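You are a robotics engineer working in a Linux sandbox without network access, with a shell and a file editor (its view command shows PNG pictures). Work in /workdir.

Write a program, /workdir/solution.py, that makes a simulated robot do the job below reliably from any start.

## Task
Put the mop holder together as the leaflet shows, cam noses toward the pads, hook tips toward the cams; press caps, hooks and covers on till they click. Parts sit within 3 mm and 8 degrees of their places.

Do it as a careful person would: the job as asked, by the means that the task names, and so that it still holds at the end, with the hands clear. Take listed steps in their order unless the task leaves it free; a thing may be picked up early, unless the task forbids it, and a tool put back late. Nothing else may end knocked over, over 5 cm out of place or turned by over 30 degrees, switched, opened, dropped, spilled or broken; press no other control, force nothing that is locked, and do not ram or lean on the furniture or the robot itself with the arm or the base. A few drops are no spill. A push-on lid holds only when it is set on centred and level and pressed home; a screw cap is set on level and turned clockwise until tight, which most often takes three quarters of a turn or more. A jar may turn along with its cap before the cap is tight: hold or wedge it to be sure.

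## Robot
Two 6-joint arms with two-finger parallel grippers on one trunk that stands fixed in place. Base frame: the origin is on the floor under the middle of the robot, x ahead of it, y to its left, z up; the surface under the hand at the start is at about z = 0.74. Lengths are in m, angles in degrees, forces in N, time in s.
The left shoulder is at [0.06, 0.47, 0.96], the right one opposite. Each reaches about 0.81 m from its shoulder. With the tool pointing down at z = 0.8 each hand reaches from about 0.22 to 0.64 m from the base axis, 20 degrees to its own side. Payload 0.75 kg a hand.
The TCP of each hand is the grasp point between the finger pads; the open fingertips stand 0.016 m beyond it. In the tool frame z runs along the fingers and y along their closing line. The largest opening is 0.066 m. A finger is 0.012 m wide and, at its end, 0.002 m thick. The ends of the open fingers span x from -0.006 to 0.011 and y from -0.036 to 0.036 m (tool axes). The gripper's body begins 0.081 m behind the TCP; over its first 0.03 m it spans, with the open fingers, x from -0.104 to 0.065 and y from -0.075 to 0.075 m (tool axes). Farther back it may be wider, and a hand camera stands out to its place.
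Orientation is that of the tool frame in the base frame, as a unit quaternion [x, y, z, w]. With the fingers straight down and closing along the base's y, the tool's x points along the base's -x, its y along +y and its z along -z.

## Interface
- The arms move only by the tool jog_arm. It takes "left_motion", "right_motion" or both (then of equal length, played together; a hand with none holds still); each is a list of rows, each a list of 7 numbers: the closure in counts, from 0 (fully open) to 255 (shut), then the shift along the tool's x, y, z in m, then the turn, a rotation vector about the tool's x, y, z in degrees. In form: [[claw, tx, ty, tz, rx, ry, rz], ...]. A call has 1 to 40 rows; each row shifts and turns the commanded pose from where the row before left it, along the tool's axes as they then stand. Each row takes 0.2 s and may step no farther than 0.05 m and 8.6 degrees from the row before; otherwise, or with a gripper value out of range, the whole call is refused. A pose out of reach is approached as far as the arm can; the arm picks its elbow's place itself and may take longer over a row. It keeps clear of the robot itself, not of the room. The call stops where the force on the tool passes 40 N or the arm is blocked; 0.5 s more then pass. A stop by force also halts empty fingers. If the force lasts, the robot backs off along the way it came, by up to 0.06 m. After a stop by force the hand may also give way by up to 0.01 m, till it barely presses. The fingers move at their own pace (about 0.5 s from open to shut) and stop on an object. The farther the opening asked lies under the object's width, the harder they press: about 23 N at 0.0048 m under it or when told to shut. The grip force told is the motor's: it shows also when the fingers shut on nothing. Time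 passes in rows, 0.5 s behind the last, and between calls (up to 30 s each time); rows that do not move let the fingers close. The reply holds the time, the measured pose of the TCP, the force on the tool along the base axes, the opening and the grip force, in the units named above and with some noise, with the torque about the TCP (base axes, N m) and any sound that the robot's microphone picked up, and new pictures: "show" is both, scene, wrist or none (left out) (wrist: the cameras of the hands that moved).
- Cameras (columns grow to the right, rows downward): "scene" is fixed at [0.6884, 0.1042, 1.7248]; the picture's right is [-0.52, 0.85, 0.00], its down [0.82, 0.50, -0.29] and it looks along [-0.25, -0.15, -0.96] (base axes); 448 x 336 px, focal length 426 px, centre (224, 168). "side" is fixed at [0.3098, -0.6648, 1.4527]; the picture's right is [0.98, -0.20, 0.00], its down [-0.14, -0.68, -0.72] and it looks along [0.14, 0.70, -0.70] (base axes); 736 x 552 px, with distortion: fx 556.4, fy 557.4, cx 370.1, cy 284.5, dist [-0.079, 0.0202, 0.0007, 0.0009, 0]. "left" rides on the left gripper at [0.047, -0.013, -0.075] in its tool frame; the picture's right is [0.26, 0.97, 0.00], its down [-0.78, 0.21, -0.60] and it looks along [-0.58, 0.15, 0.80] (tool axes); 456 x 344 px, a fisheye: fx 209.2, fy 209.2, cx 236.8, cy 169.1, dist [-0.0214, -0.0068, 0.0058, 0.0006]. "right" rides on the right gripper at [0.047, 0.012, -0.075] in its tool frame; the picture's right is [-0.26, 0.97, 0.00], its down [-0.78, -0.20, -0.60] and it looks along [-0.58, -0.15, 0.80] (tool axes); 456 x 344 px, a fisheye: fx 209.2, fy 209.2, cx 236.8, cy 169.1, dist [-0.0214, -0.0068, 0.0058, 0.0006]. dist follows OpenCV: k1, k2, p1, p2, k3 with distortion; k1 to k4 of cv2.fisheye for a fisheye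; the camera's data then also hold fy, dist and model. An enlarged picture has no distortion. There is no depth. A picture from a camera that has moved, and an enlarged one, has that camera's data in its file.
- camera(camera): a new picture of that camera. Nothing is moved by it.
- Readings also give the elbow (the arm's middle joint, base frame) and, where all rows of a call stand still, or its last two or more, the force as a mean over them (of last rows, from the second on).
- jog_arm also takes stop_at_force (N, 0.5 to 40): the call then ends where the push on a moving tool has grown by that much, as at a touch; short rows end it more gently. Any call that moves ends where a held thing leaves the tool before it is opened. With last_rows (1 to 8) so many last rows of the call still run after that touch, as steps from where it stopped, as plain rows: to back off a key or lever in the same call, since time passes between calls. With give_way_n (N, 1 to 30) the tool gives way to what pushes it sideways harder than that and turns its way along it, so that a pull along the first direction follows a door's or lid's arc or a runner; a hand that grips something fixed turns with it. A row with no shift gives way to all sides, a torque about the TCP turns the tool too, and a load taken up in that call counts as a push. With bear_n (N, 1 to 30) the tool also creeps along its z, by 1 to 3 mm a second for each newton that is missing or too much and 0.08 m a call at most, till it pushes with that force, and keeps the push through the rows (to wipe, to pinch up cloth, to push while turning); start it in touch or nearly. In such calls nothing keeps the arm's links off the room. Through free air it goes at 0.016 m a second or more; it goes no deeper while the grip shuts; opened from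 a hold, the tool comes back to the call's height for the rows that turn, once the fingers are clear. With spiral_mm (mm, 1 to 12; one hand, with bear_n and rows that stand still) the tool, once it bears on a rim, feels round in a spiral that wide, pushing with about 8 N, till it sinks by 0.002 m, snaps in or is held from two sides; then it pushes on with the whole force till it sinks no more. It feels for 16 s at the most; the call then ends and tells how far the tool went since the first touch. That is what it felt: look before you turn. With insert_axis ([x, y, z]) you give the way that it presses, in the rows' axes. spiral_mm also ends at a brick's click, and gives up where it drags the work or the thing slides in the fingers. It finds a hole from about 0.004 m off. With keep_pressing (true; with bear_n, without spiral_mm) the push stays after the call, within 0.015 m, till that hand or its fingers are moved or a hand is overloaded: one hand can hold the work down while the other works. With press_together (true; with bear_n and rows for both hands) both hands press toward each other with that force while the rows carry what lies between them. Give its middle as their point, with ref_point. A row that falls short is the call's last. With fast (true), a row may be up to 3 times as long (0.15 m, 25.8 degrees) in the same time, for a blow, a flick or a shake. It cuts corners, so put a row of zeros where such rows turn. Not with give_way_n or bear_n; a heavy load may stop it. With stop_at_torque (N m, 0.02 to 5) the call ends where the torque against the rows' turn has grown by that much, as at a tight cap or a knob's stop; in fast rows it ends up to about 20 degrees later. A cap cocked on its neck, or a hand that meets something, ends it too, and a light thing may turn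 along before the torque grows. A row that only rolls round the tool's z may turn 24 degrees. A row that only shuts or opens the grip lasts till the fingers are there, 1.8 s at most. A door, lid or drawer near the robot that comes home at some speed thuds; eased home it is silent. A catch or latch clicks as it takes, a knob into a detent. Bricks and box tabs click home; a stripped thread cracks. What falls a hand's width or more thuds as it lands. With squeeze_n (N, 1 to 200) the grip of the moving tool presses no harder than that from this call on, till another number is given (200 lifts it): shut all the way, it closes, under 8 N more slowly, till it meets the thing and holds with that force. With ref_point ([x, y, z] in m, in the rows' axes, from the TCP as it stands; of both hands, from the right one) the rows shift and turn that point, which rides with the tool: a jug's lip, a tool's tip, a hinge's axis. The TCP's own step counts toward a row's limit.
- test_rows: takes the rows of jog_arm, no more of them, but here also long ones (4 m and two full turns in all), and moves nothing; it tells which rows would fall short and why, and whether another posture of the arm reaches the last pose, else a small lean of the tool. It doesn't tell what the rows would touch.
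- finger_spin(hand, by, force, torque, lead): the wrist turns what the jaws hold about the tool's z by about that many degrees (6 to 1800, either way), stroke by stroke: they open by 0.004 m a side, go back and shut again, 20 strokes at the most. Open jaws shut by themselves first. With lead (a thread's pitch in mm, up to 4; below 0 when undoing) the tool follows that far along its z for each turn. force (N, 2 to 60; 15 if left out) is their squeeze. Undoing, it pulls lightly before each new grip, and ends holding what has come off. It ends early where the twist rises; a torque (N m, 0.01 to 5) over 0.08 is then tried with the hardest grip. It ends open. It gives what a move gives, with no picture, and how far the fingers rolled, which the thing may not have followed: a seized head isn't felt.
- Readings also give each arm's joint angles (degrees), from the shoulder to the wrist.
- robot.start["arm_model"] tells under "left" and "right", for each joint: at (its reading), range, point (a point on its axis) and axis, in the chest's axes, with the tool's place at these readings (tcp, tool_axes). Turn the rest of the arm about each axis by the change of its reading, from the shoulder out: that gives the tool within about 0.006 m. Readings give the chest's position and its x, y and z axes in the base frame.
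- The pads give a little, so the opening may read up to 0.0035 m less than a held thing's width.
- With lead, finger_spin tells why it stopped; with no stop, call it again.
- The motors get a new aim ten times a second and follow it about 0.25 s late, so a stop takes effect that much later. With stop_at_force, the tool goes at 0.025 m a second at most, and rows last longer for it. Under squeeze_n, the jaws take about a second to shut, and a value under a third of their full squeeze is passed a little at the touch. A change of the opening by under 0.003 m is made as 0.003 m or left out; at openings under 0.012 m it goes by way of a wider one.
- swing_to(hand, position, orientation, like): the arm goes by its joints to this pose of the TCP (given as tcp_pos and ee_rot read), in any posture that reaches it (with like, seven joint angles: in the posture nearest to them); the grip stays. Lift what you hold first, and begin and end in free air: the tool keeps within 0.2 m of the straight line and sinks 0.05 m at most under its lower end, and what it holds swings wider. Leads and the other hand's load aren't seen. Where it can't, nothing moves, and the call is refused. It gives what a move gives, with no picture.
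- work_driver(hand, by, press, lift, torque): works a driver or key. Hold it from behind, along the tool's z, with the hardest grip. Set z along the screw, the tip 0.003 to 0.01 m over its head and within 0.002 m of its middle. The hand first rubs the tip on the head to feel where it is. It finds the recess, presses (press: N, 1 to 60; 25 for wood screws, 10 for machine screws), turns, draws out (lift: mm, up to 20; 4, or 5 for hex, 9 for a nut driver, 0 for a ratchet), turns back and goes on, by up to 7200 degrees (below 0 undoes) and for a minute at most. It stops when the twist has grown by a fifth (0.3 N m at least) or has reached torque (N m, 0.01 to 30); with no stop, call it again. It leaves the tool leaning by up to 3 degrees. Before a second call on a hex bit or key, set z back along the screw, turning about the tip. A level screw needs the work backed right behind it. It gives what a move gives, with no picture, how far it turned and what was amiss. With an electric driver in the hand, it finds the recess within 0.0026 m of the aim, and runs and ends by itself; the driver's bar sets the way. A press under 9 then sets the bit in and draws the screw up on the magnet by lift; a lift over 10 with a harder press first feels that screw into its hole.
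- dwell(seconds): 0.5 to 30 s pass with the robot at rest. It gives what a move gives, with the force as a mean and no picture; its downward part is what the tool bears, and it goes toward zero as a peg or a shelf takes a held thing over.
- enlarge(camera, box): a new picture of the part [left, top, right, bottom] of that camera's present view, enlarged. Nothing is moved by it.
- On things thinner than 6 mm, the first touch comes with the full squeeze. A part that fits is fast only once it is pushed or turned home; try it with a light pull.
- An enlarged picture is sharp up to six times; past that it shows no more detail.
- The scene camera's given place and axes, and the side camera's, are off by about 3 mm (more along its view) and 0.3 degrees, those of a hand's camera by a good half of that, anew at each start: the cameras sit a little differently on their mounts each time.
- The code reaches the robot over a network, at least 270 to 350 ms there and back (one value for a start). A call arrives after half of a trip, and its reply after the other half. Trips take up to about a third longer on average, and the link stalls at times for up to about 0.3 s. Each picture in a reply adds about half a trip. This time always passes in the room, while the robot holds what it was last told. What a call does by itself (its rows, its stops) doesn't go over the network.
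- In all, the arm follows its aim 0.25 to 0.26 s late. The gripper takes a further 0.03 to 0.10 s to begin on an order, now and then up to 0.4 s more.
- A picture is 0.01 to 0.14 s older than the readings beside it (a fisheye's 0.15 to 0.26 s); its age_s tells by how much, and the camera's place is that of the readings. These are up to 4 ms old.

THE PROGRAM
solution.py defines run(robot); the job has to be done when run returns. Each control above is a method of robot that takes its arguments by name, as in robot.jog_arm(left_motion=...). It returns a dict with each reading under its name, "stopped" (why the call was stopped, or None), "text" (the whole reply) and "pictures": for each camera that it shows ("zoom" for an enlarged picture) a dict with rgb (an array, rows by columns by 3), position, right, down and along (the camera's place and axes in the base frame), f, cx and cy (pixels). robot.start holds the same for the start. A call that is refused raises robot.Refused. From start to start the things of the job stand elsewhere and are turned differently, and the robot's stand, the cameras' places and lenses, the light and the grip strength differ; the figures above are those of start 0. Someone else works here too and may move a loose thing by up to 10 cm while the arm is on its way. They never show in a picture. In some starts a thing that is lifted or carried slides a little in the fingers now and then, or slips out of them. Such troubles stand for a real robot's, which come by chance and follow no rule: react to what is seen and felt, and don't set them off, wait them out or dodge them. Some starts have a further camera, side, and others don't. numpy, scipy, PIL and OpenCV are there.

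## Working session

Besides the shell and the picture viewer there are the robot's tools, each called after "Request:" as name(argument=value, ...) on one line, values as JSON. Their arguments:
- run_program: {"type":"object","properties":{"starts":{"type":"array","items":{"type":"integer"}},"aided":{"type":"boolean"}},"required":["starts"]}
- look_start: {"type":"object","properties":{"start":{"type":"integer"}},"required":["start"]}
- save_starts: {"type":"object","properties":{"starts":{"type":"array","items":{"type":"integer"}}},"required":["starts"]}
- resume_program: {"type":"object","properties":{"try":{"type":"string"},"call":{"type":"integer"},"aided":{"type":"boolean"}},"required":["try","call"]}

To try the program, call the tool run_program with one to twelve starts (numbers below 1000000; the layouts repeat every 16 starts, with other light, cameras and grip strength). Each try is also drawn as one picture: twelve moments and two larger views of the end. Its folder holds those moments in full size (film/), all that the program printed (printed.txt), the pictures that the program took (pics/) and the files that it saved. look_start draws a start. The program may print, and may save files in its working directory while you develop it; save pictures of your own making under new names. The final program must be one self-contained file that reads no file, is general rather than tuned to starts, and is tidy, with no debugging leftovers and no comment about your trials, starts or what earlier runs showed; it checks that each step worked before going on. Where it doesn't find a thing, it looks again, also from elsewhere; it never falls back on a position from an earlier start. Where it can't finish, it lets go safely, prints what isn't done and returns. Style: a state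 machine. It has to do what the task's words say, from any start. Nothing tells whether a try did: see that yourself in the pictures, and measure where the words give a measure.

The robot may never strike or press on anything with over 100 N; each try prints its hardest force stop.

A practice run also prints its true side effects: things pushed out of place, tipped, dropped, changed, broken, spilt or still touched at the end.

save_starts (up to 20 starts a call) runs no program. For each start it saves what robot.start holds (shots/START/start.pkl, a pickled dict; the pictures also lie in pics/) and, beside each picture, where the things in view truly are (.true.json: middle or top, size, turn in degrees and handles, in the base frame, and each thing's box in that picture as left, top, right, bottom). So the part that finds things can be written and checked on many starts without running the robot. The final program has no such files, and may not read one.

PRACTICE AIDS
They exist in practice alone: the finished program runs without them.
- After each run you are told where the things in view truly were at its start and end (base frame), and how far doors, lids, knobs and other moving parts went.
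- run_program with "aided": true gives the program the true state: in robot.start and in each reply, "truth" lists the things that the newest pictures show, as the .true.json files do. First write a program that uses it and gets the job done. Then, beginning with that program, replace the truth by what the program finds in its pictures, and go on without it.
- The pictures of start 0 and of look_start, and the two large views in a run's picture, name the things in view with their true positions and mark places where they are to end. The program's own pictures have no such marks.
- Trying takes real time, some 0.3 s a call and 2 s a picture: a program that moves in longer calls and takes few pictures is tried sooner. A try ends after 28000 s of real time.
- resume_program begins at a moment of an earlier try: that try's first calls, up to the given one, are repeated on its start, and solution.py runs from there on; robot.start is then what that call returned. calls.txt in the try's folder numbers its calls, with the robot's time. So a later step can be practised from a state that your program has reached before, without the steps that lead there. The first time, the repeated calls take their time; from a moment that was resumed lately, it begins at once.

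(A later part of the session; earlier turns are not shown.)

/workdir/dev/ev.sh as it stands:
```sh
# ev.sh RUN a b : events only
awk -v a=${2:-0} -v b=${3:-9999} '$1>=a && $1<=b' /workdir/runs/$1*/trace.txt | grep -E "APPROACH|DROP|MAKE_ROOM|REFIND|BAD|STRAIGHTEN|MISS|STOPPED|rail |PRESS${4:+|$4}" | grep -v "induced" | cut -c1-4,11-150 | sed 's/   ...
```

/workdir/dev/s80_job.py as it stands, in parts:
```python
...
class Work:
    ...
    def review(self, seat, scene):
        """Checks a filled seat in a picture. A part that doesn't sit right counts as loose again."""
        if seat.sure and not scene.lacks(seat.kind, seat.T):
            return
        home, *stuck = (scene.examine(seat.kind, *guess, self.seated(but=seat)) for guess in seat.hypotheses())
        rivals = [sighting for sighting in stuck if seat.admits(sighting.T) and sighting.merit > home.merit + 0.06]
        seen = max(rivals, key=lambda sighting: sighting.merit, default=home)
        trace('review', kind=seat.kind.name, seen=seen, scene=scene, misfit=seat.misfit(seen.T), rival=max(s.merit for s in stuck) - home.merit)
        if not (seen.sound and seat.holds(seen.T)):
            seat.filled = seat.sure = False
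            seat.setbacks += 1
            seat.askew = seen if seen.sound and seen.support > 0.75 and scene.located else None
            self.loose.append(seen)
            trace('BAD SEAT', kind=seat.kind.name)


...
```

```bash
cd /workdir/dev; for s in 224 226 227 231 233 236; do echo "== $s"; sh ev.sh 029_start$s | sed 's/ tilt / t/g; s/left/L/g; s/right/R/g; s/BAD SEAT/BAD/g; s/STRAIGHTEN /STR/g; s/REFIND_RAIL /REFIND/g; s/MAKE_ROOM /ROOM/g; s/| [0-9]* A \(pad\|cap\|hook\|cover\)[^|]*/|\1/g' | cut -c1-1900; done
```

```text
== 224
| 40 A cam [-238 -30 12] -> -20 L c10.3 w39 t35>35| 78 A cam [-296 -50 10] -> 80 S L c10.2 w28 t-0>0| 105 A cam [ -60 -140 12] -> 80 R c5.1 w28 t5>5| 145 DROP shifted cha=[-42.6 8.8 0.0 0.0 0.0 4.0]| 145 A cam [-279 -113 12] -> -120 L c6.1 w28 t10>10| 151 A cam [-243 -101 14] -> -120 L c6.2 w28 t-9>-10| 166 STOPPED why=stopped in row 7 (L hand): the held thing L the tool; the commanded pose is now the measured one| 170 REFIND| 175 rail cha=[40.8 -10.4 0.5 -0.3 0.0 -4.0] board=False| 178 BAD cam| 184 A cam [-18 11 20] -> -20 R c6.3 w28 t20>20| 196 STR| 205 ROOM|cap| 254 ROOM| 254 A cam [-213 -45 22] -> -120 S L c3.0 w23 t-6>-11| 257 ROOM| 257 A cam [-212 -44 16] -> -120 S L c2.6 w23 t-5>11| 260 ROOM| 260 A cam [-212 -45 17] -> -120 S L c3.9 w39 t2>-50| 263 ROOM| 263 A cam [-211 -44 16] -> -120 S L c3.2 w39 t13>0
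== 226
|pad| 69 A cam [-239 -59 11] -> -20 S L c13.8 w28 t0>0| 79 A cam [-318 -12 11] -> -20 S L c13.9 w28 t0>0| 106 A cam [-120 -150 12] -> -20 R c8.7 w28 t35>35| 147 A cam [-298 104 11] -> -120 S L c15.2 w28 t25>25| 178 A cam [ -60 -160 12] -> -120 L c8.6 w39 t25>25| 216 A cam [-398 -71 11] -> 80 S L c14.9 w28 t-15>-15| 243 A cam [ -60 -160 12] -> 80 R c7.6 w39 t15>15| 284 DROP shifted cha=[13.4 2.4 0.0 0.0 0.0 0.0]|pad|pad| 307 REFIND|pad|pad|pad|pad| 415 DROP turned angle=-32.08 x=-120.00| 424 BAD cam| 424 A cam [-116 13 20] -> -120 L c10.2 w39 t30>30| 436 STR|cap|cap|cap|cap|cap| 634 DROP turned angle=96.20 x=-20.00| 637 BAD cam(x2)| 643 DROP shifted cha=[-44.6 -3.5 0.0 0.0 0.0 -1.9]| 643 A cam [-15 16 20] -> -20 L c17.8 w28 t40>40| 649 A cam [-112 18 29] -> -120 L c7.5 w28 t22>25| 652 ROOM(x5)
== 227
| 40 A cam [-259 115 11] -> 80 L c9.3 w39 t30>30| 78 A cam [-324 107 12] -> -20 L c5.3 w28 t10>10| 116 A cam [-241 29 12] -> -120 L c5.0 w28 t0>0| 154 ROOM|pad|pad|pad|pad| 313 DROP shifted cha=[-1.2 8.4 0.0 0.0 0.0 1.5]|pad|pad| 337 REFIND| 363 DROP turned angle=-97.72 x=-120.00| 366 BAD cam| 372 A cam [-114 16 20] -> -120 L c5.2 w28 t-0>0| 378 A cam [-120 11 20] -> -120 L c5.5 w28 t0>0| 390 STR|cap|cap|cap| 521 DROP turned angle=-26.01 x=80.00| 530 BAD cam| 530 A cam [85 14 20] -> 80 R c15.3 w28 t40>40| 541 STR|hook|hook|hook|hook|hook| 712 DROP turned angle=53.29 x=-20.00| 712 DROP shifted cha=[37.6 -14.8 0.0 0.0 0.0 -0.5]|cover|cover| 736 REFIND| 741 rail cha=[-37.4 7.5 -5.0 -1.6 0.1 0.5] board=False|cover| 770 REFIND| 796 PRESS |cover| 858 BAD cam| 864 A cam [-15 16 20] -> -20 L c7.4 w39 t9>8| 870 A cam [-17 20 21] -> -20 S L c15.4 w28 t1>0| 903 A cam [-16 16 24] -> -20 S L c17.1 w39 t0>-10| 909 A cam [-17 20 21] -> -20 S L c17.0 w28 t1>0| 922 STR| 931 BAD cam| 931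 A cam [-15 17 20] -> -20 L c8.9 w39 t8>8| 935 A cam [-16 20 21] -> -20 S L c19.2 w28 t-0>0| 956 A cam [-17 22 19] -> -20 S L c18.5 w28 t5>5| 962 A cam [-16 20 21] -> -20 S L c19.1 w39 t-9>-10| 974 A cam [-15 21 20] -> -20 S L c21.2 w28 t-0>0| 995 A cam [-16 22 19] -> -20 S L c20.6 w28 t5>5
== 231
| 40 A cam [-235 30 12] -> 80 L c10.5 w28 t40>40| 78 A cam [-273 -101 11] -> -20 L c6.3 w28 t15>15| 115 A cam [-346 -39 12] -> -120 L c5.4 w28 t-0>0|pad|pad|pad|pad| 294 DROP turned angle=-95.50 x=80.00| 297 BAD cam| 303 DROP shifted cha=[9.6 -6.1 0.0 0.0 0.0 0.1]| 303 A cam [86 16 20] -> 80 R c6.6 w28 t20>20| 309 A cam [71 17 20] -> 80 R c12.0 w28 t30>30| 352 REFIND|cap|cap|cap| 477 DROP turned angle=96.95 x=-20.00| 481 BAD cam| 487 A cam [-15 16 20] -> -20 L c6.2 w28 t16>15| 493 A cam [-21 21 21] -> -20 L c6.2 w28 t20>20| 500 A cam [-24 16 31] -> -20 L c7.7 w28 t-27>-20| 503 DROP shifted cha=[40.0 12.4 0.0 0.0 0.0 -0.9]| 503 A cam [-21 21 21] -> -20 L c14.1 w28 t30>30| 510 ROOM(x3)
== 233
| 40 A cam [-365 102 11] -> 80 L c9.4 w28 t-25>-25| 43 A cam [-364 104 11] -> 80 L c9.9 w28 t25>25| 81 A cam [-305 82 11] -> -20 L c6.0 w28 t5>5| 118 A cam [-396 38 11] -> -120 L c7.5 w39 t10>10|pad|pad| 221 DROP shifted cha=[-5.6 26.8 0.0 0.0 0.0 3.3]|pad|pad| 249 REFIND| 254 rail cha=[3.8 -26.3 -0.8 -0.4 0.1 -3.2] board=False|pad|pad| 319 DROP turned angle=39.86 x=-20.00| 328 BAD cam| 328 A cam [-16 20 20] -> -20 L c5.2 w28 t5>5| 339 STR|cap|cap|cap|cap|cap| 477 DROP turned angle=82.57 x=80.00| 477 DROP shifted cha=[-11.8 -4.5 0.0 0.0 0.0 2.0]| 480 REFIND| 485 rail cha=[14.9 -22.5 -0.8 -0.0 0.1 -5.2] board=False| 494 BAD cam| 494 A cam [85 16 20] -> 80 R c5.7 w28 t15>15| 497 A cam [81 22 20] -> 80 R c7.7 w39 t15>15| 509 STR| 518 BAD cam| 518 A cam [85 16 21] -> 80 R c6.3 w28 t-10>-10| 521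 A cam [80 22 21] -> 80 R c8.2 w39 t-10>-10| 533 STR| 542 BAD cam| 542 A cam [85 16 20] -> 80 R c7.2 w28 t-20>-20| 545 A cam [82 21 21] -> 80 R c7.6 w39 t10>10| 557 STR|hook|hook| 681 ROOM|hook|hook|hook|hook
== 236
| 40 A cam [-256 77 11] -> 80 S L c10.3 w28 t0>0| 65 A cam [-110 -110 12] -> 80 R c5.3 w28 t0>0| 106 A cam [-325 -24 11] -> -20 S L c10.3 w28 t0>0| 134 A cam [-110 -110 12] -> -20 R c5.3 w28 t0>0| 175 A cam [-342 99 11] -> -120 L c7.0 w28 t20>20| 193 A cam [-370 23 13] -> -120 L c8.3 w28 t15>15| 230 DROP shifted cha=[37.6 14.9 0.0 0.0 0.0 2.5]|pad|pad| 254 REFIND| 259 rail cha=[-37.8 -12.7 -0.1 -0.8 0.1 -2.5] board=False|pad|pad|pad|pad|pad|pad| 372 DROP turned angle=30.82 x=80.00| 375 BAD cam(x2)| 381 A cam [-118 11 20] -> -120 R c6.4 w28 t19>19| 387 A cam [85 19 20] -> 80 R c5.4 w28 t-0>0| 398 STR| 417 BAD cam| 417 A cam [-118 11 20] -> -120 L c7.0 w28 t19>19| 424 BAD cam| 430 A cam [-118 11 20] -> -120 R c7.1 w28 t-19>-19| 443 BAD cam| 443 A cam [-118 11 20] -> -120 L c7.3 w28 t-19>-19| 450 BAD cam| 456 A cam [-118 11 20] -> -120 L c7.8 w39 t15>15| 466 BAD cam| 472 A cam [-118 11 20] -> -120 R c8.3 w28 t29>29| 485 BAD cam| 485 DROP shifted cha=[-7.0 7.3 0.0 0.0 0.0 2.4]| 485 ROOM| 485 A cam [-156 3 20] -> -120 S L c1.4 w39 t-10>-10| 511 A cam [-190 -120 12] -> -120 L c10.8 w39 t-20>-20| 528 REFIND| 533 rail cha=[-31.4 -18.8 -1.8 -0.8 -0.1 -4.9] board=False
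```

```bash
cd /workdir/dev; ls; wc -l s[0-9]*_*.py; cat build.sh
```

```text
at.py
b0.py
b1.py
b1b.py
b2.py
b3.py
b4.py
b5.py
b6.py
b7.py
b8.py
b9.py
bak14
bak15
bak20
bak22
bak23
bak24
bak27
bak28
build.sh
cal1.pkl
calls.py
d1.py
d2.py
d3.py
d4.py
d5.py
d6.py
d7.py
dims.py
drops.py
e10.py
e11.py
e6.py
e8.py
e9.py
ed.py
ev.sh
faults.py
faults2.py
faults3.py
ff.py
h1.py
h2.py
h3.py
h4.py
j1.py
j10.py
j2.py
j3.py
j4.py
j5.py
j6.py
j7.py
j8.py
j8b.py
j8c.py
j8d.py
j9.py
jj.py
jumps.py
k0.py
kin.py
lib.py
m1.py
m2.py
m3.py
m4.py
m5.py
m6.py
m7.py
m8.py
m9.py
old_s80.txt
p1.py
p2.py
p3.py
p_tmp.py
q1.py
q10.py
q2.py
q3.py
q4.py
q5.py
q6.py
q7.py
q8.py
q9.py
rail.pkl
railx.py
rec.py
replay.py
res.py
rp.py
s10_geometry.py
s20_things.py
s30_view.py
s40_kinematics.py
s50_planning.py
s60_arm.py
s70_seeing.py
s80_job.py
show.py
snap.py
snaps.py
t1.py
t2.py
t3.py
t4.py
tc.py
tilts.py
tr.sh
tt.py
tw.sh
util.py
v1.py
v2.py
v3.py
v4.py
v5.py
v6.py
v7.py
v8.py
x1.py
x2.py
x3.py
   191 s10_geometry.py
   185 s20_things.py
   207 s30_view.py
   101 s40_kinematics.py
   258 s50_planning.py
   211 s60_arm.py
   328 s70_seeing.py
   669 s80_job.py
  2150 total
cd /workdir/dev; cat s[0-9]*_*.py $1 rec.py > ../solution.py; python3 -m py_compile ../solution.py; python3 -m pyflakes ../solution.py 2>/dev/null
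```

```bash
cd /workdir/dev; cat s80_job.py | head -420
```

```text
# ---------------------------------------------------------------------------
# What is known of the work: the rail, its seats and the loose parts
# ---------------------------------------------------------------------------

@dataclass(eq=False)
class Seat:
    kind: Kind
    T: np.ndarray
    filled: bool = False    # a part has been seen to sit right on it
    sure: bool = False      # and it has clicked home or, for a pad, has been seen from aside
    presses: int = 0
    straightenings: int = 0
    setbacks: int = 0
    askew: Sighting = None  # its part, where that was last seen not to sit right

    @property
    def done(self):
        return self.filled and (self.sure or self.kind is CAM)

    @property
    def pending(self):
        """Whether there is more to try; a part that sits right but won't click doesn't hold up the rest."""
        return not self.done and not (self.filled and self.presses >= MOST_PRESSES)

    def hypotheses(self):
        """How a part may sit on it, as (pose, covariance) pairs: home first, then stuck on its way."""
        stuck = [(shifted(self.T, height * MM * UP), spread((1.5, 1.5, 2.5), (6, 6, 7)))
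                 for height in np.arange(4, self.kind.guided + 7, 6)]
        if self.kind is PAD:
            stuck[:1] = [(self.T @ pose(rot("x", tilt), np.array([0, tilt / 5, 5]) * MM), spread((0.4, 1, 1), (3, 1, 1)))
                         for tilt in (-18, 0, 18)]
        return [(self.T, spread((0.5, 0.5, 1), (1, 1, 6 if self.kind is CAM else 1.5))), *stuck]

    def admits(self, T):
        """Whether a part could be at this pose without sinking into the seat."""
        return apply(inv(self.T) @ T, self.kind.shape.points)[:, 2].min() > -1.5 * MM

    def misfit(self, T):
        """How far a part is from sitting right: sideways and upward in mm, its tilt and turn in degrees."""
        local = inv(self.T) @ T
        period = 360 / len(self.kind.turns)
        turn = (heading(local) + period / 2) % period - period / 2
        return np.abs([np.linalg.norm(local[:2, 3]) / MM, local[2, 3] / MM, angle_between(local[:3, 2], UP), turn])

    def holds(self, T):
        return np.all(self.misfit(T) < self.kind.slack)

    def guides(self, T):
        """Whether a part has entered this seat, so that it need only be set straight."""
        return np.all(self.misfit(T)[:3] < (5.5, self.kind.entry - 3, 25))

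    def carries(self, T):
        """Whether a part is on this seat at all, however badly."""
        return np.all(self.misfit(T)[:3] < (11, self.kind.entry, 25))


class Work:
    def __init__(self, rail):
        self.bench = self.rail = rail   # the bench's frame is that of the rail within its brackets
        self.seats = [Seat(kind, self.at(*place, kind.level)) for kind in KINDS for place in kind.places]
        self.cam_under = dict(zip(self.seats_of(CAP), self.seats_of(CAM)))
        self.loose = []

    def at(self, x, y, z):
        """The bench's frame, moved to a point of it that is given in mm."""
        return self.bench @ pose(p=np.array([x, y, z]) * MM)

    def move_rail(self, T):
        for seat in self.seats:
            seat.T = T @ inv(self.rail) @ seat.T
        self.rail = T

    def move_board(self, T):
        for part in self.loose:
            part.T = T @ inv(self.bench) @ part.T
        self.bench = T

    def seated(self, but=None):
        return [(seat.kind.shape, seat.T) for seat in self.seats if seat.filled and seat is not but]

    def bodies(self, *but):
        return self.seated() + [(part.kind.shape, part.T) for part in self.loose if part not in but]

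    def terrain(self, *but):
        return Terrain(self.bench, [(RAIL, self.rail), *self.bodies(*but)])

    def terrain_at_turn_of(self, part):
        """The terrain when the part is the last of its kind to be fitted."""
        earlier = KINDS[:KINDS.index(part.kind) + 1]
        fitted = [(seat.kind.shape, seat.T) for seat in self.seats if seat.kind in earlier]
        waiting = [(other.kind.shape, other.T) for other in self.loose if other.kind not in earlier]
        return Terrain(self.bench, [(RAIL, self.rail), *fitted, *waiting])

    def seats_of(self, kind):
        return [seat for seat in self.seats if seat.kind is kind]

    def is_capped(self, seat):
        return any(cap.filled and cam is seat for cap, cam in self.cam_under.items())

    def free_seats(self, kind):
        return [seat for seat in self.seats_of(kind) if not seat.filled]

    def missing(self, kinds=KINDS):
        return any(sum(part.kind is kind for part in self.loose) < len(self.free_seats(kind)) for kind in kinds)

    def parts_for(self, seat):
        """The loose parts that may go to a seat; one that is on a seat already stays with that."""
        parts = [part for part in self.loose if part.kind is seat.kind]
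        own = [part for part in parts if seat.carries(part.T)]
        if own or self.is_capped(seat):
            return own
        return [part for part in parts if not any(other.carries(part.T) for other in self.free_seats(seat.kind))]

    def observe(self, scene):
        """Brings the loose parts and the free seats up to date with a picture; returns the fresh sightings."""
        fresh = []
        for kind in filter(self.free_seats, KINDS):
            expected = [guess for seat in self.free_seats(kind) for guess in seat.hypotheses()]
            if kind is HOOK:
                expected += [(self.at(*hole, level), spread(2.5, lean))
                             for hole in STAND_HOLES for level, lean in ((3, 1.5), (6, 10))]
            fresh += scene.find(kind, [guess for guess in expected if scene.faces(guess[0])], self.seated())
        self.loose = [part for part in self.loose if not scene.lacks(part.kind, part.T)]
        fresh = [part for part in fresh if not any(part.is_shade_of(other) for other in fresh + self.loose)]
        for part in fresh:
            twins = [old for old in self.loose if old not in fresh and old.is_near(part)]
            if all(part.merit > old.merit - 0.05 for old in twins):
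                self.loose = [old for old in self.loose if old not in twins]
                holding = [seat for seat in self.free_seats(part.kind) if seat.holds(part.T)]
                if holding:
                    holding[0].filled = True
                else:
                    self.loose.append(part)
        trace('saw', parts=[(p.kind.name, *(apply(inv(self.rail), p.centre) / MM).round().astype(int).tolist()) for p in fresh])
        return fresh

    def review(self, seat, scene):
        """Checks a filled seat in a picture. A part that doesn't sit right counts as loose again."""
        if seat.sure and not scene.lacks(seat.kind, seat.T):
            return
        home, *stuck = (scene.examine(seat.kind, *guess, self.seated(but=seat)) for guess in seat.hypotheses())
        rivals = [sighting for sighting in stuck if seat.admits(sighting.T) and sighting.merit > home.merit + 0.06]
        seen = max(rivals, key=lambda sighting: sighting.merit, default=home)
        trace('review', kind=seat.kind.name, seen=seen, scene=scene, misfit=seat.misfit(seen.T), rival=max(s.merit for s in stuck) - home.merit)
        if not (seen.sound and seat.holds(seen.T)):
            seat.filled = seat.sure = False
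            seat.setbacks += 1
            seat.askew = seen if seen.sound and seen.support > 0.75 and scene.located else None
            self.loose.append(seen)
            trace('BAD SEAT', kind=seat.kind.name)


# ---------------------------------------------------------------------------
# The job, as a state machine: each state is a method that returns the next one
# ---------------------------------------------------------------------------

PARKED = np.array([-15.0, -12, 95, 0, 95, -15])
SURVEYING = np.array([59.0, 15, 67, 0, 98, 47])
HOVER = 50 * MM
# Places for a hand's camera over its own half of the board, in the bench's frame.
RAIL_LOOKOUTS = [(130, -140, 300), (100, -160, 220), (160, -190, 260)]
LOOKOUTS = [(130, -135, 300), (310, -135, 300)]
FURTHER_LOOKOUTS = [(20, -40, 200), (200, -40, 200), (370, -40, 200), (340, -250, 220), (120, -250, 220)]
# With the fingers pointing at the rail, the camera sees it past a held part.
POINTING_LOOKOUTS = [(80, 0, 0, 260), (110, 0, 0, 150), (60, 50, 0, 300), (60, -50, 0, 300)]
MOST_SETBACKS, MOST_MISSES, MOST_STRAIGHTENINGS, MOST_PRESSES, MOST_STATES = 10, 6, 4, 5, 1000
HARDEST_PRESS = 34


class Assembly:
    def __init__(self, robot):
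        self.robot = robot
        self.arms = [Arm(robot, "left"), Arm(robot, "right")]
        self.arm = None         # the one at work; the other is parked
        self.work = None
        self.steps_done = 0     # of the leaflet
        self.inspected = False      # since there was last something to do
        self.rail_checked = False   # since it was last touched
        self.seat = self.part = self.plan = None
        self.held = None        # the part's pose in the hand, as last seen
        self.misses = 0         # of the seat, with the present grasp

    def run(self):
        state = self.find_rail
        for _ in range(MOST_STATES):
            state = self.step(state)
            if state is None:
                break
        self.finish()

    def step(self, state):
        try:
            return state()
        except (Interrupted, self.robot.Refused) as stop:
            trace('STOPPED', why=str(stop))
            return self.recover

    # --- helpers ---

    def use(self, arm):
        if self.arm not in (None, arm):
            self.travel(self.arm.calibration.hand(PARKED))
        self.arm = arm
        return arm

    def arms_in_turn(self):
        """Both arms, the one at work first, each with the sign of its half of the rail."""
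        arms = sorted(self.arms, key=lambda arm: arm is not self.arm)
        return [(arm, np.sign(apply(inv(self.work.bench), arm.chain.shoulder)[0])) for arm in arms]

    def look_at(self, point, half=100):
        """A scene from the hand's camera. Where it shows the rail, the hand is located by that."""
        view, work = self.arm.look(point, half), self.work
        located = fix_hand(self.arm, view, work.rail, [(BENCH, work.bench), *work.bodies()], self.load())
        return Scene(view, work.rail, work.bench, self.arm.bodies(), located)

    def travel(self, target):
        """Takes the hand to a pose, with its part or else with open fingers."""
        if self.held is None:
            self.arm.claw = 0
        load = [] if self.held is None else apply(self.held, surface_points(self.part.kind.shape, 6 * MM))
        self.arm.travel(target, self.work.terrain(), load)

    def go_to_lookout(self, arm, x, y, height, short=0):
        """Takes a hand to a point of the bench's frame, or so far short of it, leaning as its reach needs."""
        self.use(arm)
        point = self.work.at(x, y, height)[:3, 3]
        leans = Rotation.from_rotvec(np.arange(0, 50, 5)[:, None] * DEG * arm.chain.lean_axis(point))
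        R = leans.as_matrix() @ rot("z", 12 * arm.chain.signs[0]) @ rot("y", 180)
        hands = pose(R, point - short * MM * R[..., 2])
        self.travel(hands[posture_cost(arm.calibration, hands).argmin()])

    def look_from(self, arm, x, y, height):
        self.go_to_lookout(arm, x, y, height)
        return self.look_at(self.work.at(x - 10 * np.sign(x), y + 90, 0)[:3, 3], 103)

    def doubts_rail(self, scene):
        return not (scene.located or self.rail_checked)

    def follow_rail(self):
        """Measures the rail anew in the hand camera's whole view; tells whether it was found, lying flat."""
        work, view = self.work, self.arm.look()
        rough, fitted = spot_rail(view), [(shape, inv(work.rail) @ T) for shape, T in work.seated()]
        if rough is None:
            return False
        rail = measure_rail(view, rough, spread(6, (4, 1, 2)), self.arm.bodies() + self.load(), fitted)
        if rail is None or angle_between(rail[:3, 2], UP) > 7:
            return False
        if within_brackets(view, rail):
            rail = pose(rot("z", heading(rail)), [*rail[:2, 3], work.bench[2, 3]])
            work.move_board(rail)
        trace('rail', change=to_twist(inv(work.rail) @ rail), board=work.bench is rail)
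        work.move_rail(rail)
        for arm in self.arms:
            arm.calibration.loosen(base=spread(2, 0.2))
        return True

    def load(self):
        return [] if self.held is None else [(self.part.kind.shape, self.arm.hand @ self.held)]

    def has_part(self):
        return self.held is not None and self.arm.gap > 3 * MM

    def look_at_held(self):
        return self.look_at(apply(self.arm.hand @ self.held, self.part.kind.shape.centre / 2))

    def measure_held(self, scene):
        """Measures how the part sits in the fingers; tells whether it could be made out."""
        arm, kind = self.arm, self.part.kind
        expected, A = arm.hand @ inv(self.plan.grasp), adjoint(self.plan.grasp @ pose(p=PINCH))
        steady, slid = (A @ doubt @ A.T for doubt in (spread((1.5, 0.35, 1.5), 1.5), spread((5, 0.6, 5), (4, 18, 4))))
        sightings = [scene.examine(kind, expected, doubt, self.work.seated(), trials=trials)
                     for doubt, trials in ((steady, 900), (slid / 5, 2000), (slid, 4000))]

        def rating(sighting):
            """A pad merges with the fingers and with shadows, so it takes more to believe that it has slid."""
            way = apply(sighting.T, kind.shape.points) - apply(expected, kind.shape.points)
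            head_start = 0.1 if kind is PAD and sighting is sightings[0] else 0
            return sighting.merit + head_start - 0.009 * np.linalg.norm(way, axis=1).max() / MM

        seen = max(sightings, key=rating)
        if seen.sound:
            T, surprise = seen.weighed_against(expected, steady)
            if surprise > 14:
                T = seen.weighed_against(expected, slid)[0]
                self.plan.grasp = inv(T) @ arm.hand
            self.held = inv(arm.hand) @ T
        trace('held', seen=seen, scene=scene, change=to_twist(inv(expected) @ arm.hand @ self.held), fixed=scene.located, chi=seen.weighed_against(expected, steady)[1])
        return seen.sound

    def let_go(self):
        arm = self.arm
        arm.set_gap(self.work.terrain().widest_gap(arm.side, shifted(arm.hand, 2 * MM * UP), self.plan.span))
        self.held = None
        self.rail_checked = False
        arm.rise(HOVER)

    def planner(self, seat, *lifted):
        return Planner(self.arms, self.work.terrain(*lifted), seat.kind, seat.T)

    def replan(self, to_seat):
        """Finds the held part another goal; at worst it goes back to where it lay."""
        self.plan.grasp = inv(self.held)
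        plan = self.planner(self.seat).from_hand(self.plan, to_seat)
        self.plan = plan or replace(self.plan, goal=self.part.T, final=False)
        self.seat.setbacks += 1
        return self.carry

    def plan_aside(self, part):
        """Plans to set a part down on a bare patch of the board; tells whether that can be done."""
        for seat in self.work.free_seats(part.kind):
            plan = self.planner(seat, part).from_table(part.T, fewest_moves=2)
            if plan:
                self.plan, self.part, self.seat = plan, part, seat
                return True
        return False

    def gets_cut_off(self, part):
        """Whether a part lies behind the rail so that those fitted before it would be in the hand's way."""
        seats = self.work.free_seats(part.kind)
        if not seats or seats[0].setbacks > 2 or apply(inv(self.work.rail), part.centre)[1] < RAIL.points[:, 1].max():
            return False
        return Planner(self.arms, self.work.terrain_at_turn_of(part), part.kind, seats[0].T).pickup_cost(part.T) > 8

    def turn_within_reach(self):
        """The pose nearest to the right one that the hand can give its part without taking it off the seat."""
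        arm, alike = self.arm, self.seat.T @ pose(rot("z", self.seat.kind.turns))
        way = poses_between(self.part.T, alike[(alike[:, :3, 0] @ self.part.T[:3, 0]).argmax()])[:20]
        hands = way @ self.plan.grasp
        free = within_limits(arm.calibration.joints(hands), -2)
        free &= self.work.terrain().hand_room(arm.side, hands, arm.gap) > -2 * MM
        if not free.all():
            arm.failures.append(self.part.T @ self.plan.grasp)
        return way[max(np.cumprod(free).sum() - 1, 0)]

    # --- states ---

    def find_rail(self):
        """Finds the rail with a fixed camera, else with a hand's camera, which tells its place only roughly."""
        for arm in self.arms:
            arm.line_to(arm.chain.tool(PARKED), ROW_SHIFT)
        fixed_cameras = [name for name in ("scene", "side") if name in self.robot.start["pictures"]]
        for camera in fixed_cameras * 2:
            rail = locate_rail(self.robot, camera, spread(6, (0.3, 0.3, 1.5)))
            if rail is not None:
                self.work = Work(rail)
                return self.calibrate
        for arm in self.arms:
            arm.calibration.loosen(base=spread((20, 20, 8), (0.5, 0.5, 2.5)))
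        for arm in self.arms:
            arm.follow(SURVEYING[None])
            rail = locate_rail(self.robot, arm.side, spread((6, 6, 12), (4, 4, 2)))
            arm.follow(PARKED[None])
            if rail is not None:
                self.work = Work(shifted(rail, (BOARD_LEVEL - rail[2, 3]) * UP))
                return self.calibrate
        return None

    def calibrate(self):
        """Locates each hand and its camera by the rail, and takes stock of the parts."""
        for arm, way in reversed(self.arms_in_turn()):
            middle = self.work.at(way * 120, 0, 0)[:3, 3]
            self.go_to_lookout(arm, way * 130, -140, 300)
            arm.set_gap(25 * MM)
            fix_mount(arm, arm.look(apply(arm.hand, PINCH), 80))
            for x, y, height in RAIL_LOOKOUTS:
                self.go_to_lookout(arm, way * x, y, height)
                scene = self.look_at(middle)
                if scene.located:
                    break
            else:
                return None
            balance_white(arm, scene.view, self.work.rail)
            self.go_to_lookout(arm, way * 130, -30, 110)
            self.look_at(middle)
            for x, y, height in LOOKOUTS:
                self.work.observe(self.look_from(arm, way * x, y, height))
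        return self.choose

    def refind_rail(self):
        """The rail wasn't seen in its place: looks from elsewhere, and follows it if it has been moved."""
        self.seat.setbacks += 1
        A = adjoint(self.work.bench)
        for arm in self.arms:   # a small shift of the board comes to the same as one of the arms' bases
            arm.calibration.loosen(base=A @ spread((5, 5, 0), (0, 0, 0.8)) @ A.T)
        arms = self.arms_in_turn()[:1 if self.has_part() else 2]
        for (arm, way), (x, *rest) in itertools.product(arms, POINTING_LOOKOUTS):
            self.go_to_lookout(arm, way * x, *rest)
            if self.look_at(self.work.at(way * x, 0, 0)[:3, 3]).located or self.follow_rail():
                self.rail_checked = True
                return self.replan(to_seat=True) if self.has_part() else self.inspect
        return None

    def search(self):
        """Looks for lost parts from ever more places."""
        self.seat.setbacks += 1
        for lookouts in (LOOKOUTS, FURTHER_LOOKOUTS):
            for (arm, way), (x, y, height) in itertools.product(self.arms_in_turn(), lookouts):
                if self.work.missing(KINDS if lookouts is LOOKOUTS else [self.seat.kind]):
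                    self.work.observe(self.look_from(arm, way * x, y, height))
        if self.work.missing([self.seat.kind]):
            self.seat.setbacks += 3
        return self.choose

    def choose(self):
        """Takes up the first step of the leaflet that isn't done, with the seat that is hardest to reach."""
        kinds = itertools.chain(*LEAFLET_STEPS[:self.steps_done + 1])
        seats = next(filter(None, ([seat for seat in self.work.seats_of(kind) if seat.pending] for kind in kinds)), [])
        if not seats:
            return self.next_step if self.inspected else self.inspect
        self.inspected = False
        if any(seat.setbacks > MOST_SETBACKS for seat in seats):
            return None
        for self.seat in (seat for seat in seats if seat.filled):
            return self.press if self.seat.kind.clicks else self.verify
        if any(self.gets_cut_off(part) and self.plan_aside(part) for part in self.work.loose):
            return self.approach
        terrains, options = functools.lru_cache(None)(self.work.terrain), []
```

```bash
cd /workdir/dev; sed -n 420,700p s80_job.py
```

```text
        terrains, options = functools.lru_cache(None)(self.work.terrain), []
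        for seat in seats:
            plans = [(Planner(self.arms, terrains(part), seat.kind, seat.T).from_table(part.T), part, seat)
                     for part in self.work.parts_for(seat)]
            options += sorted((option for option in plans if option[0]), key=lambda option: option[0].cost)[:1]
        if not options:
            self.seat = seats[0]
            return self.make_room
        self.plan, self.part, self.seat = max(options, key=lambda option: (option[2] is self.seat, option[0].cost))
        return self.approach

    def next_step(self):
        self.steps_done += 1
        return self.choose if self.steps_done < len(LEAFLET_STEPS) else None

    def make_room(self):
        """No part can be taken for the seat: sets one aside, or another that crowds it, or else looks anew."""
        work, seat = self.work, self.seat
        wanted = work.parts_for(seat)
        seat.setbacks += 1
        for self.part in [] if work.is_capped(seat) else wanted:
            self.plan = self.planner(seat, self.part).makeshift(self.part.T)
            if self.plan:
                return self.approach
        for part, other in itertools.product(wanted, work.loose):
            if other not in wanted and np.linalg.norm(part.centre - other.centre) < 70 * MM:
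                if np.isfinite(self.planner(seat, part, other).pickup_cost(part.T)) and self.plan_aside(other):
                    return self.approach
        work.loose = [part for part in work.loose if part not in wanted]
        return self.search

    def approach(self):
        """Hovers over the part and looks whether it lies as it was thought to."""
        arm, before = self.use(self.plan.arm), self.part
        self.travel(shifted(before.T @ self.plan.grasp, HOVER * UP))
        scene = self.look_at(before.centre, 80)
        if before is self.seat.askew and not scene.lacks(before.kind, before.T):
            self.seat.askew = None
            return self.grasp
        self.work.loose.remove(before)
        near = [part for part in self.work.observe(scene) if part.is_near(before) and part in self.work.loose]
        if not near:
            arm.failures.append(before.T @ self.plan.grasp)
            return self.search if self.work.missing([before.kind]) else self.choose
        self.part = near[0]
        alike = self.part.T @ pose(rot("z", before.kind.turns))
        changes = sizes(to_twist(inv(before.T) @ alike)) / (MM, DEG)
        self.part.T = alike[changes[:, 1].argmin()]
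        trace('hover', seen=self.part, scene=scene, change=to_twist(inv(before.T) @ self.part.T), fixed=scene.located)
        has_room = self.work.terrain(self.part).openings(arm.side, self.part.T @ self.plan.grasp, self.plan.span)
        if has_room and np.all(changes[changes[:, 1].argmin()] < (10, 12)):
            return self.grasp
        self.seat.setbacks += 1
        return self.choose

    def grasp(self):
        arm, part, plan = self.arm, self.part, self.plan
        target = part.T @ plan.grasp
        arm.set_gap(self.work.terrain(part).widest_gap(arm.side, target, plan.span))
        stages = descent(apply(part.T, part.kind.shape.points)[:, 2].max() - apply(target, PINCH)[2] + 10 * MM, 4)
        arm.poise(target, PINCH, stages)
        arm.ease(target, PINCH, stages)
        trace('at', error=to_twist(inv(target) @ arm.hand))
        if np.linalg.norm(apply(arm.hand, PINCH) - apply(target, PINCH)) < 4 * MM:
            arm.set_gap(0)
            trace('grip', gap=arm.gap, width=plan.width)
            if -5.5 * MM < arm.gap - plan.width < 3.5 * MM:
                self.work.loose.remove(part)
                self.held, self.misses = inv(plan.grasp), 0
                in_place = self.seat.guides(part.T) and self.seat.straightenings < MOST_STRAIGHTENINGS
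                return self.straighten if in_place or self.work.is_capped(self.seat) else self.lift
        arm.failures.append(target)
        return self.recover

    def straighten(self):
        """Sets a part right that has entered its seat already. Drawing it out could lift the rail with it."""
        arm, seat, start = self.arm, self.seat, self.part.T
        clicks, gap, held, points = arm.clicks, arm.gap, inv(arm.hand) @ start, seat.kind.shape.points
        seat.straightenings += 1
        goal = self.turn_within_reach()
        high_side = (apply(start, points) - apply(goal, points))[:, 2].max()
        for share in (1, 0.8, 0, 0):
            wanted = shifted(goal, share * max(high_side - 2 * MM, 0) * UP)
            arm.line_to(wanted @ inv(held), pivot=held[:3, 3])
            if arm.gap < gap - 3 * MM or np.linalg.norm((arm.hand @ held - wanted)[:2, 3]) > 7 * MM:
                arm.failures.append(start @ self.plan.grasp)
                break
        seat.sure = seat.kind.clicks and arm.clicks > clicks
        return self.release

    def lift(self):
        self.arm.rise(22 * MM)
        if not self.has_part():
            return self.recover
        self.measure_held(self.look_at_held())
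        return self.carry

    def carry(self):
        above = (self.part.kind.entry * self.plan.final + 20) * MM
        self.travel(shifted(self.plan.goal, above * UP) @ inv(self.held))
        return self.check_hold

    def check_hold(self):
        """Over the goal: is the part still in the fingers, and so that it can go there?"""
        arm, plan = self.arm, self.plan
        if not self.has_part():
            return self.recover
        scene, cam = self.look_at_held(), self.work.cam_under.get(self.seat)
        seen = self.measure_held(scene)
        if not plan.final:
            return self.set_down
        if self.doubts_rail(scene):
            return self.refind_rail
        if cam and scene.lacks(CAM, cam.T):
            cam.filled = False
            return self.replan(to_seat=False)
        if not seen or self.misses >= MOST_MISSES or self.seat.setbacks > MOST_SETBACKS:
            arm.failures.append(plan.goal @ plan.grasp)
            return self.replan(to_seat=False)
        hand = shifted(plan.goal, 1.5 * MM * UP) @ inv(self.held)
        if self.work.terrain().openings(arm.side, hand, plan.span) and within_limits(arm.calibration.joints(hand), -2):
            return self.insert
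        return self.replan(to_seat=True)

    def set_down(self):
        arm, kind, goal = self.arm, self.part.kind, self.plan.goal
        target, centre = shifted(goal, -MM * UP) @ inv(self.held), apply(self.held, kind.shape.centre)
        arm.poise(target, centre, descent(10 * MM, 3))
        arm.ease(target, centre, descent(10 * MM, 3))
        trace('down', error=to_twist(inv(goal) @ arm.hand @ self.held))
        self.let_go()
        self.part.T = goal
        self.work.loose.append(self.part)
        return self.choose

    def insert(self):
        """Eases the part onto its seat and pushes it down. Where it catches, it is lifted for another go."""
        arm, kind, goal = self.arm, self.part.kind, self.plan.goal
        aside = rot("z", 120 * self.misses)[:, 0] * 0.6 * MM * (self.misses > 1)
        guided = goal @ pose(p=kind.guided * MM * UP + aside)
        stages, clicks = descent(max(kind.entry - kind.guided + 7, 16) * MM, 7), arm.clicks
        arm.poise(guided @ inv(self.held), self.held[:3, 3], stages)
        self.measure_held(self.look_at_held())
        arm.ease(guided @ inv(self.held), self.held[:3, 3], stages)
        trace('in', error=to_twist(inv(guided) @ arm.hand @ self.held))
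        height = (arm.hand @ self.held)[2, 3] - goal[2, 3]
        if height < (kind.guided + 3.5) * MM:
            height = arm.push_down(self.held[:3, 3], height, kind.push)
        self.seat.sure = kind.clicks and arm.clicks > clicks
        if height < 4 * MM or self.seat.sure:
            return self.release
        self.misses += 1
        trace('MISS')
        arm.rise((kind.entry + 18) * MM - height)
        return self.check_hold

    def release(self):
        self.let_go()
        self.seat.filled = True
        return self.verify

    def verify(self):
        """Looks whether the part sits right; at a pad from aside, since its edge doesn't show a tilt."""
        seat = self.seat
        if seat.kind is PAD:
            x = apply(inv(self.work.bench), seat.T[:3, 3])[0] / MM
            arm, way = next((arm, way) for arm, way in self.arms_in_turn() if way * x > -100)
            self.go_to_lookout(arm, x + way * 85, 40, 22, 95)
        else:
            self.arm.set_gap(MAX_GAP)
        scene = self.look_at(apply(seat.T, seat.kind.shape.centre))
        if self.doubts_rail(scene):
            return self.refind_rail
        self.work.review(seat, scene)
        seat.sure |= seat.kind is PAD and seat.filled
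        return self.choose

    def press(self):
        """Presses a part that is on its seat with the shut fingers till it clicks."""
        seat = self.seat
        top = apply(seat.T, seat.kind.shape.points[:, 2].max() * UP)
        planned = plan_press(self.arms, self.work.terrain(), top)
        if not planned:
            return None
        arm, target = self.use(planned[0]), shifted(planned[1], 2 * MM * UP)
        self.travel(shifted(target, 25 * MM * UP))
        if self.doubts_rail(self.look_at(top)):
            return self.refind_rail
        arm.set_gap(0)
        clicks = arm.clicks
        seat.presses += 1
        arm.poise(target, TIPS, descent(10 * MM, 4))
        arm.ease(target, TIPS, descent(10 * MM, 4))
        arm.push_down(TIPS, apply(arm.hand, TIPS)[2] - top[2], HARDEST_PRESS)
        arm.rise(35 * MM)
        seat.sure = arm.clicks > clicks
        self.rail_checked = False
        return self.verify

    def inspect(self):
        """Looks over all that is on the rail before the leaflet's next step, and at the end."""
        for arm, way in self.arms_in_turn():
            self.go_to_lookout(arm, way * 85, -135, 170)
            scene = self.look_at(apply(self.work.rail, np.array([way * 85, 0, 20]) * MM))
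            if self.doubts_rail(scene):
                return self.refind_rail
            for seat in self.work.seats:
                if seat.filled and way * apply(inv(self.work.rail), seat.T[:3, 3])[0] > 0:
                    self.work.review(seat, scene)
        self.inspected = True
        return self.choose

    def recover(self):
        """After a stop, a missed grasp or a lost part: gets clear and looks how things stand."""
        arm = self.arm
        if self.seat is None:
            return None
        if self.has_part():
            self.misses += 2
            return self.lift
        self.held = None
        arm.set_gap(arm.gap + 10 * MM)
        arm.line_to(shifted(arm.hand, HOVER * UP))
        arm.set_gap(MAX_GAP)
        scene = self.look_at(np.r_[arm.hand[:2, 3], self.work.bench[2, 3]], 103)
        if scene.faces(self.seat.T) and not scene.located:
            return self.refind_rail
        self.work.observe(scene)
        return self.search

    def finish(self):
        """Puts down what is still held, takes the hands clear and tells what isn't done."""
        with contextlib.suppress(Interrupted, self.robot.Refused):
            if self.has_part():
                self.replan(to_seat=False)
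                self.carry()
                self.set_down()
        with contextlib.suppress(Interrupted, self.robot.Refused):
            self.use(None)
        if self.work is None:
            print("Not done: the rail wasn't found.")
            return
        for seat in self.work.seats:
            if not seat.done:
                fault = "hasn't clicked home" if seat.filled and seat.kind.clicks else "isn't in place"
                print(f"Not done: the {seat.kind.name} at {seat.T[:2, 3].round(3).tolist()} {fault}.")


def run(robot):
    Assembly(robot).run()
```

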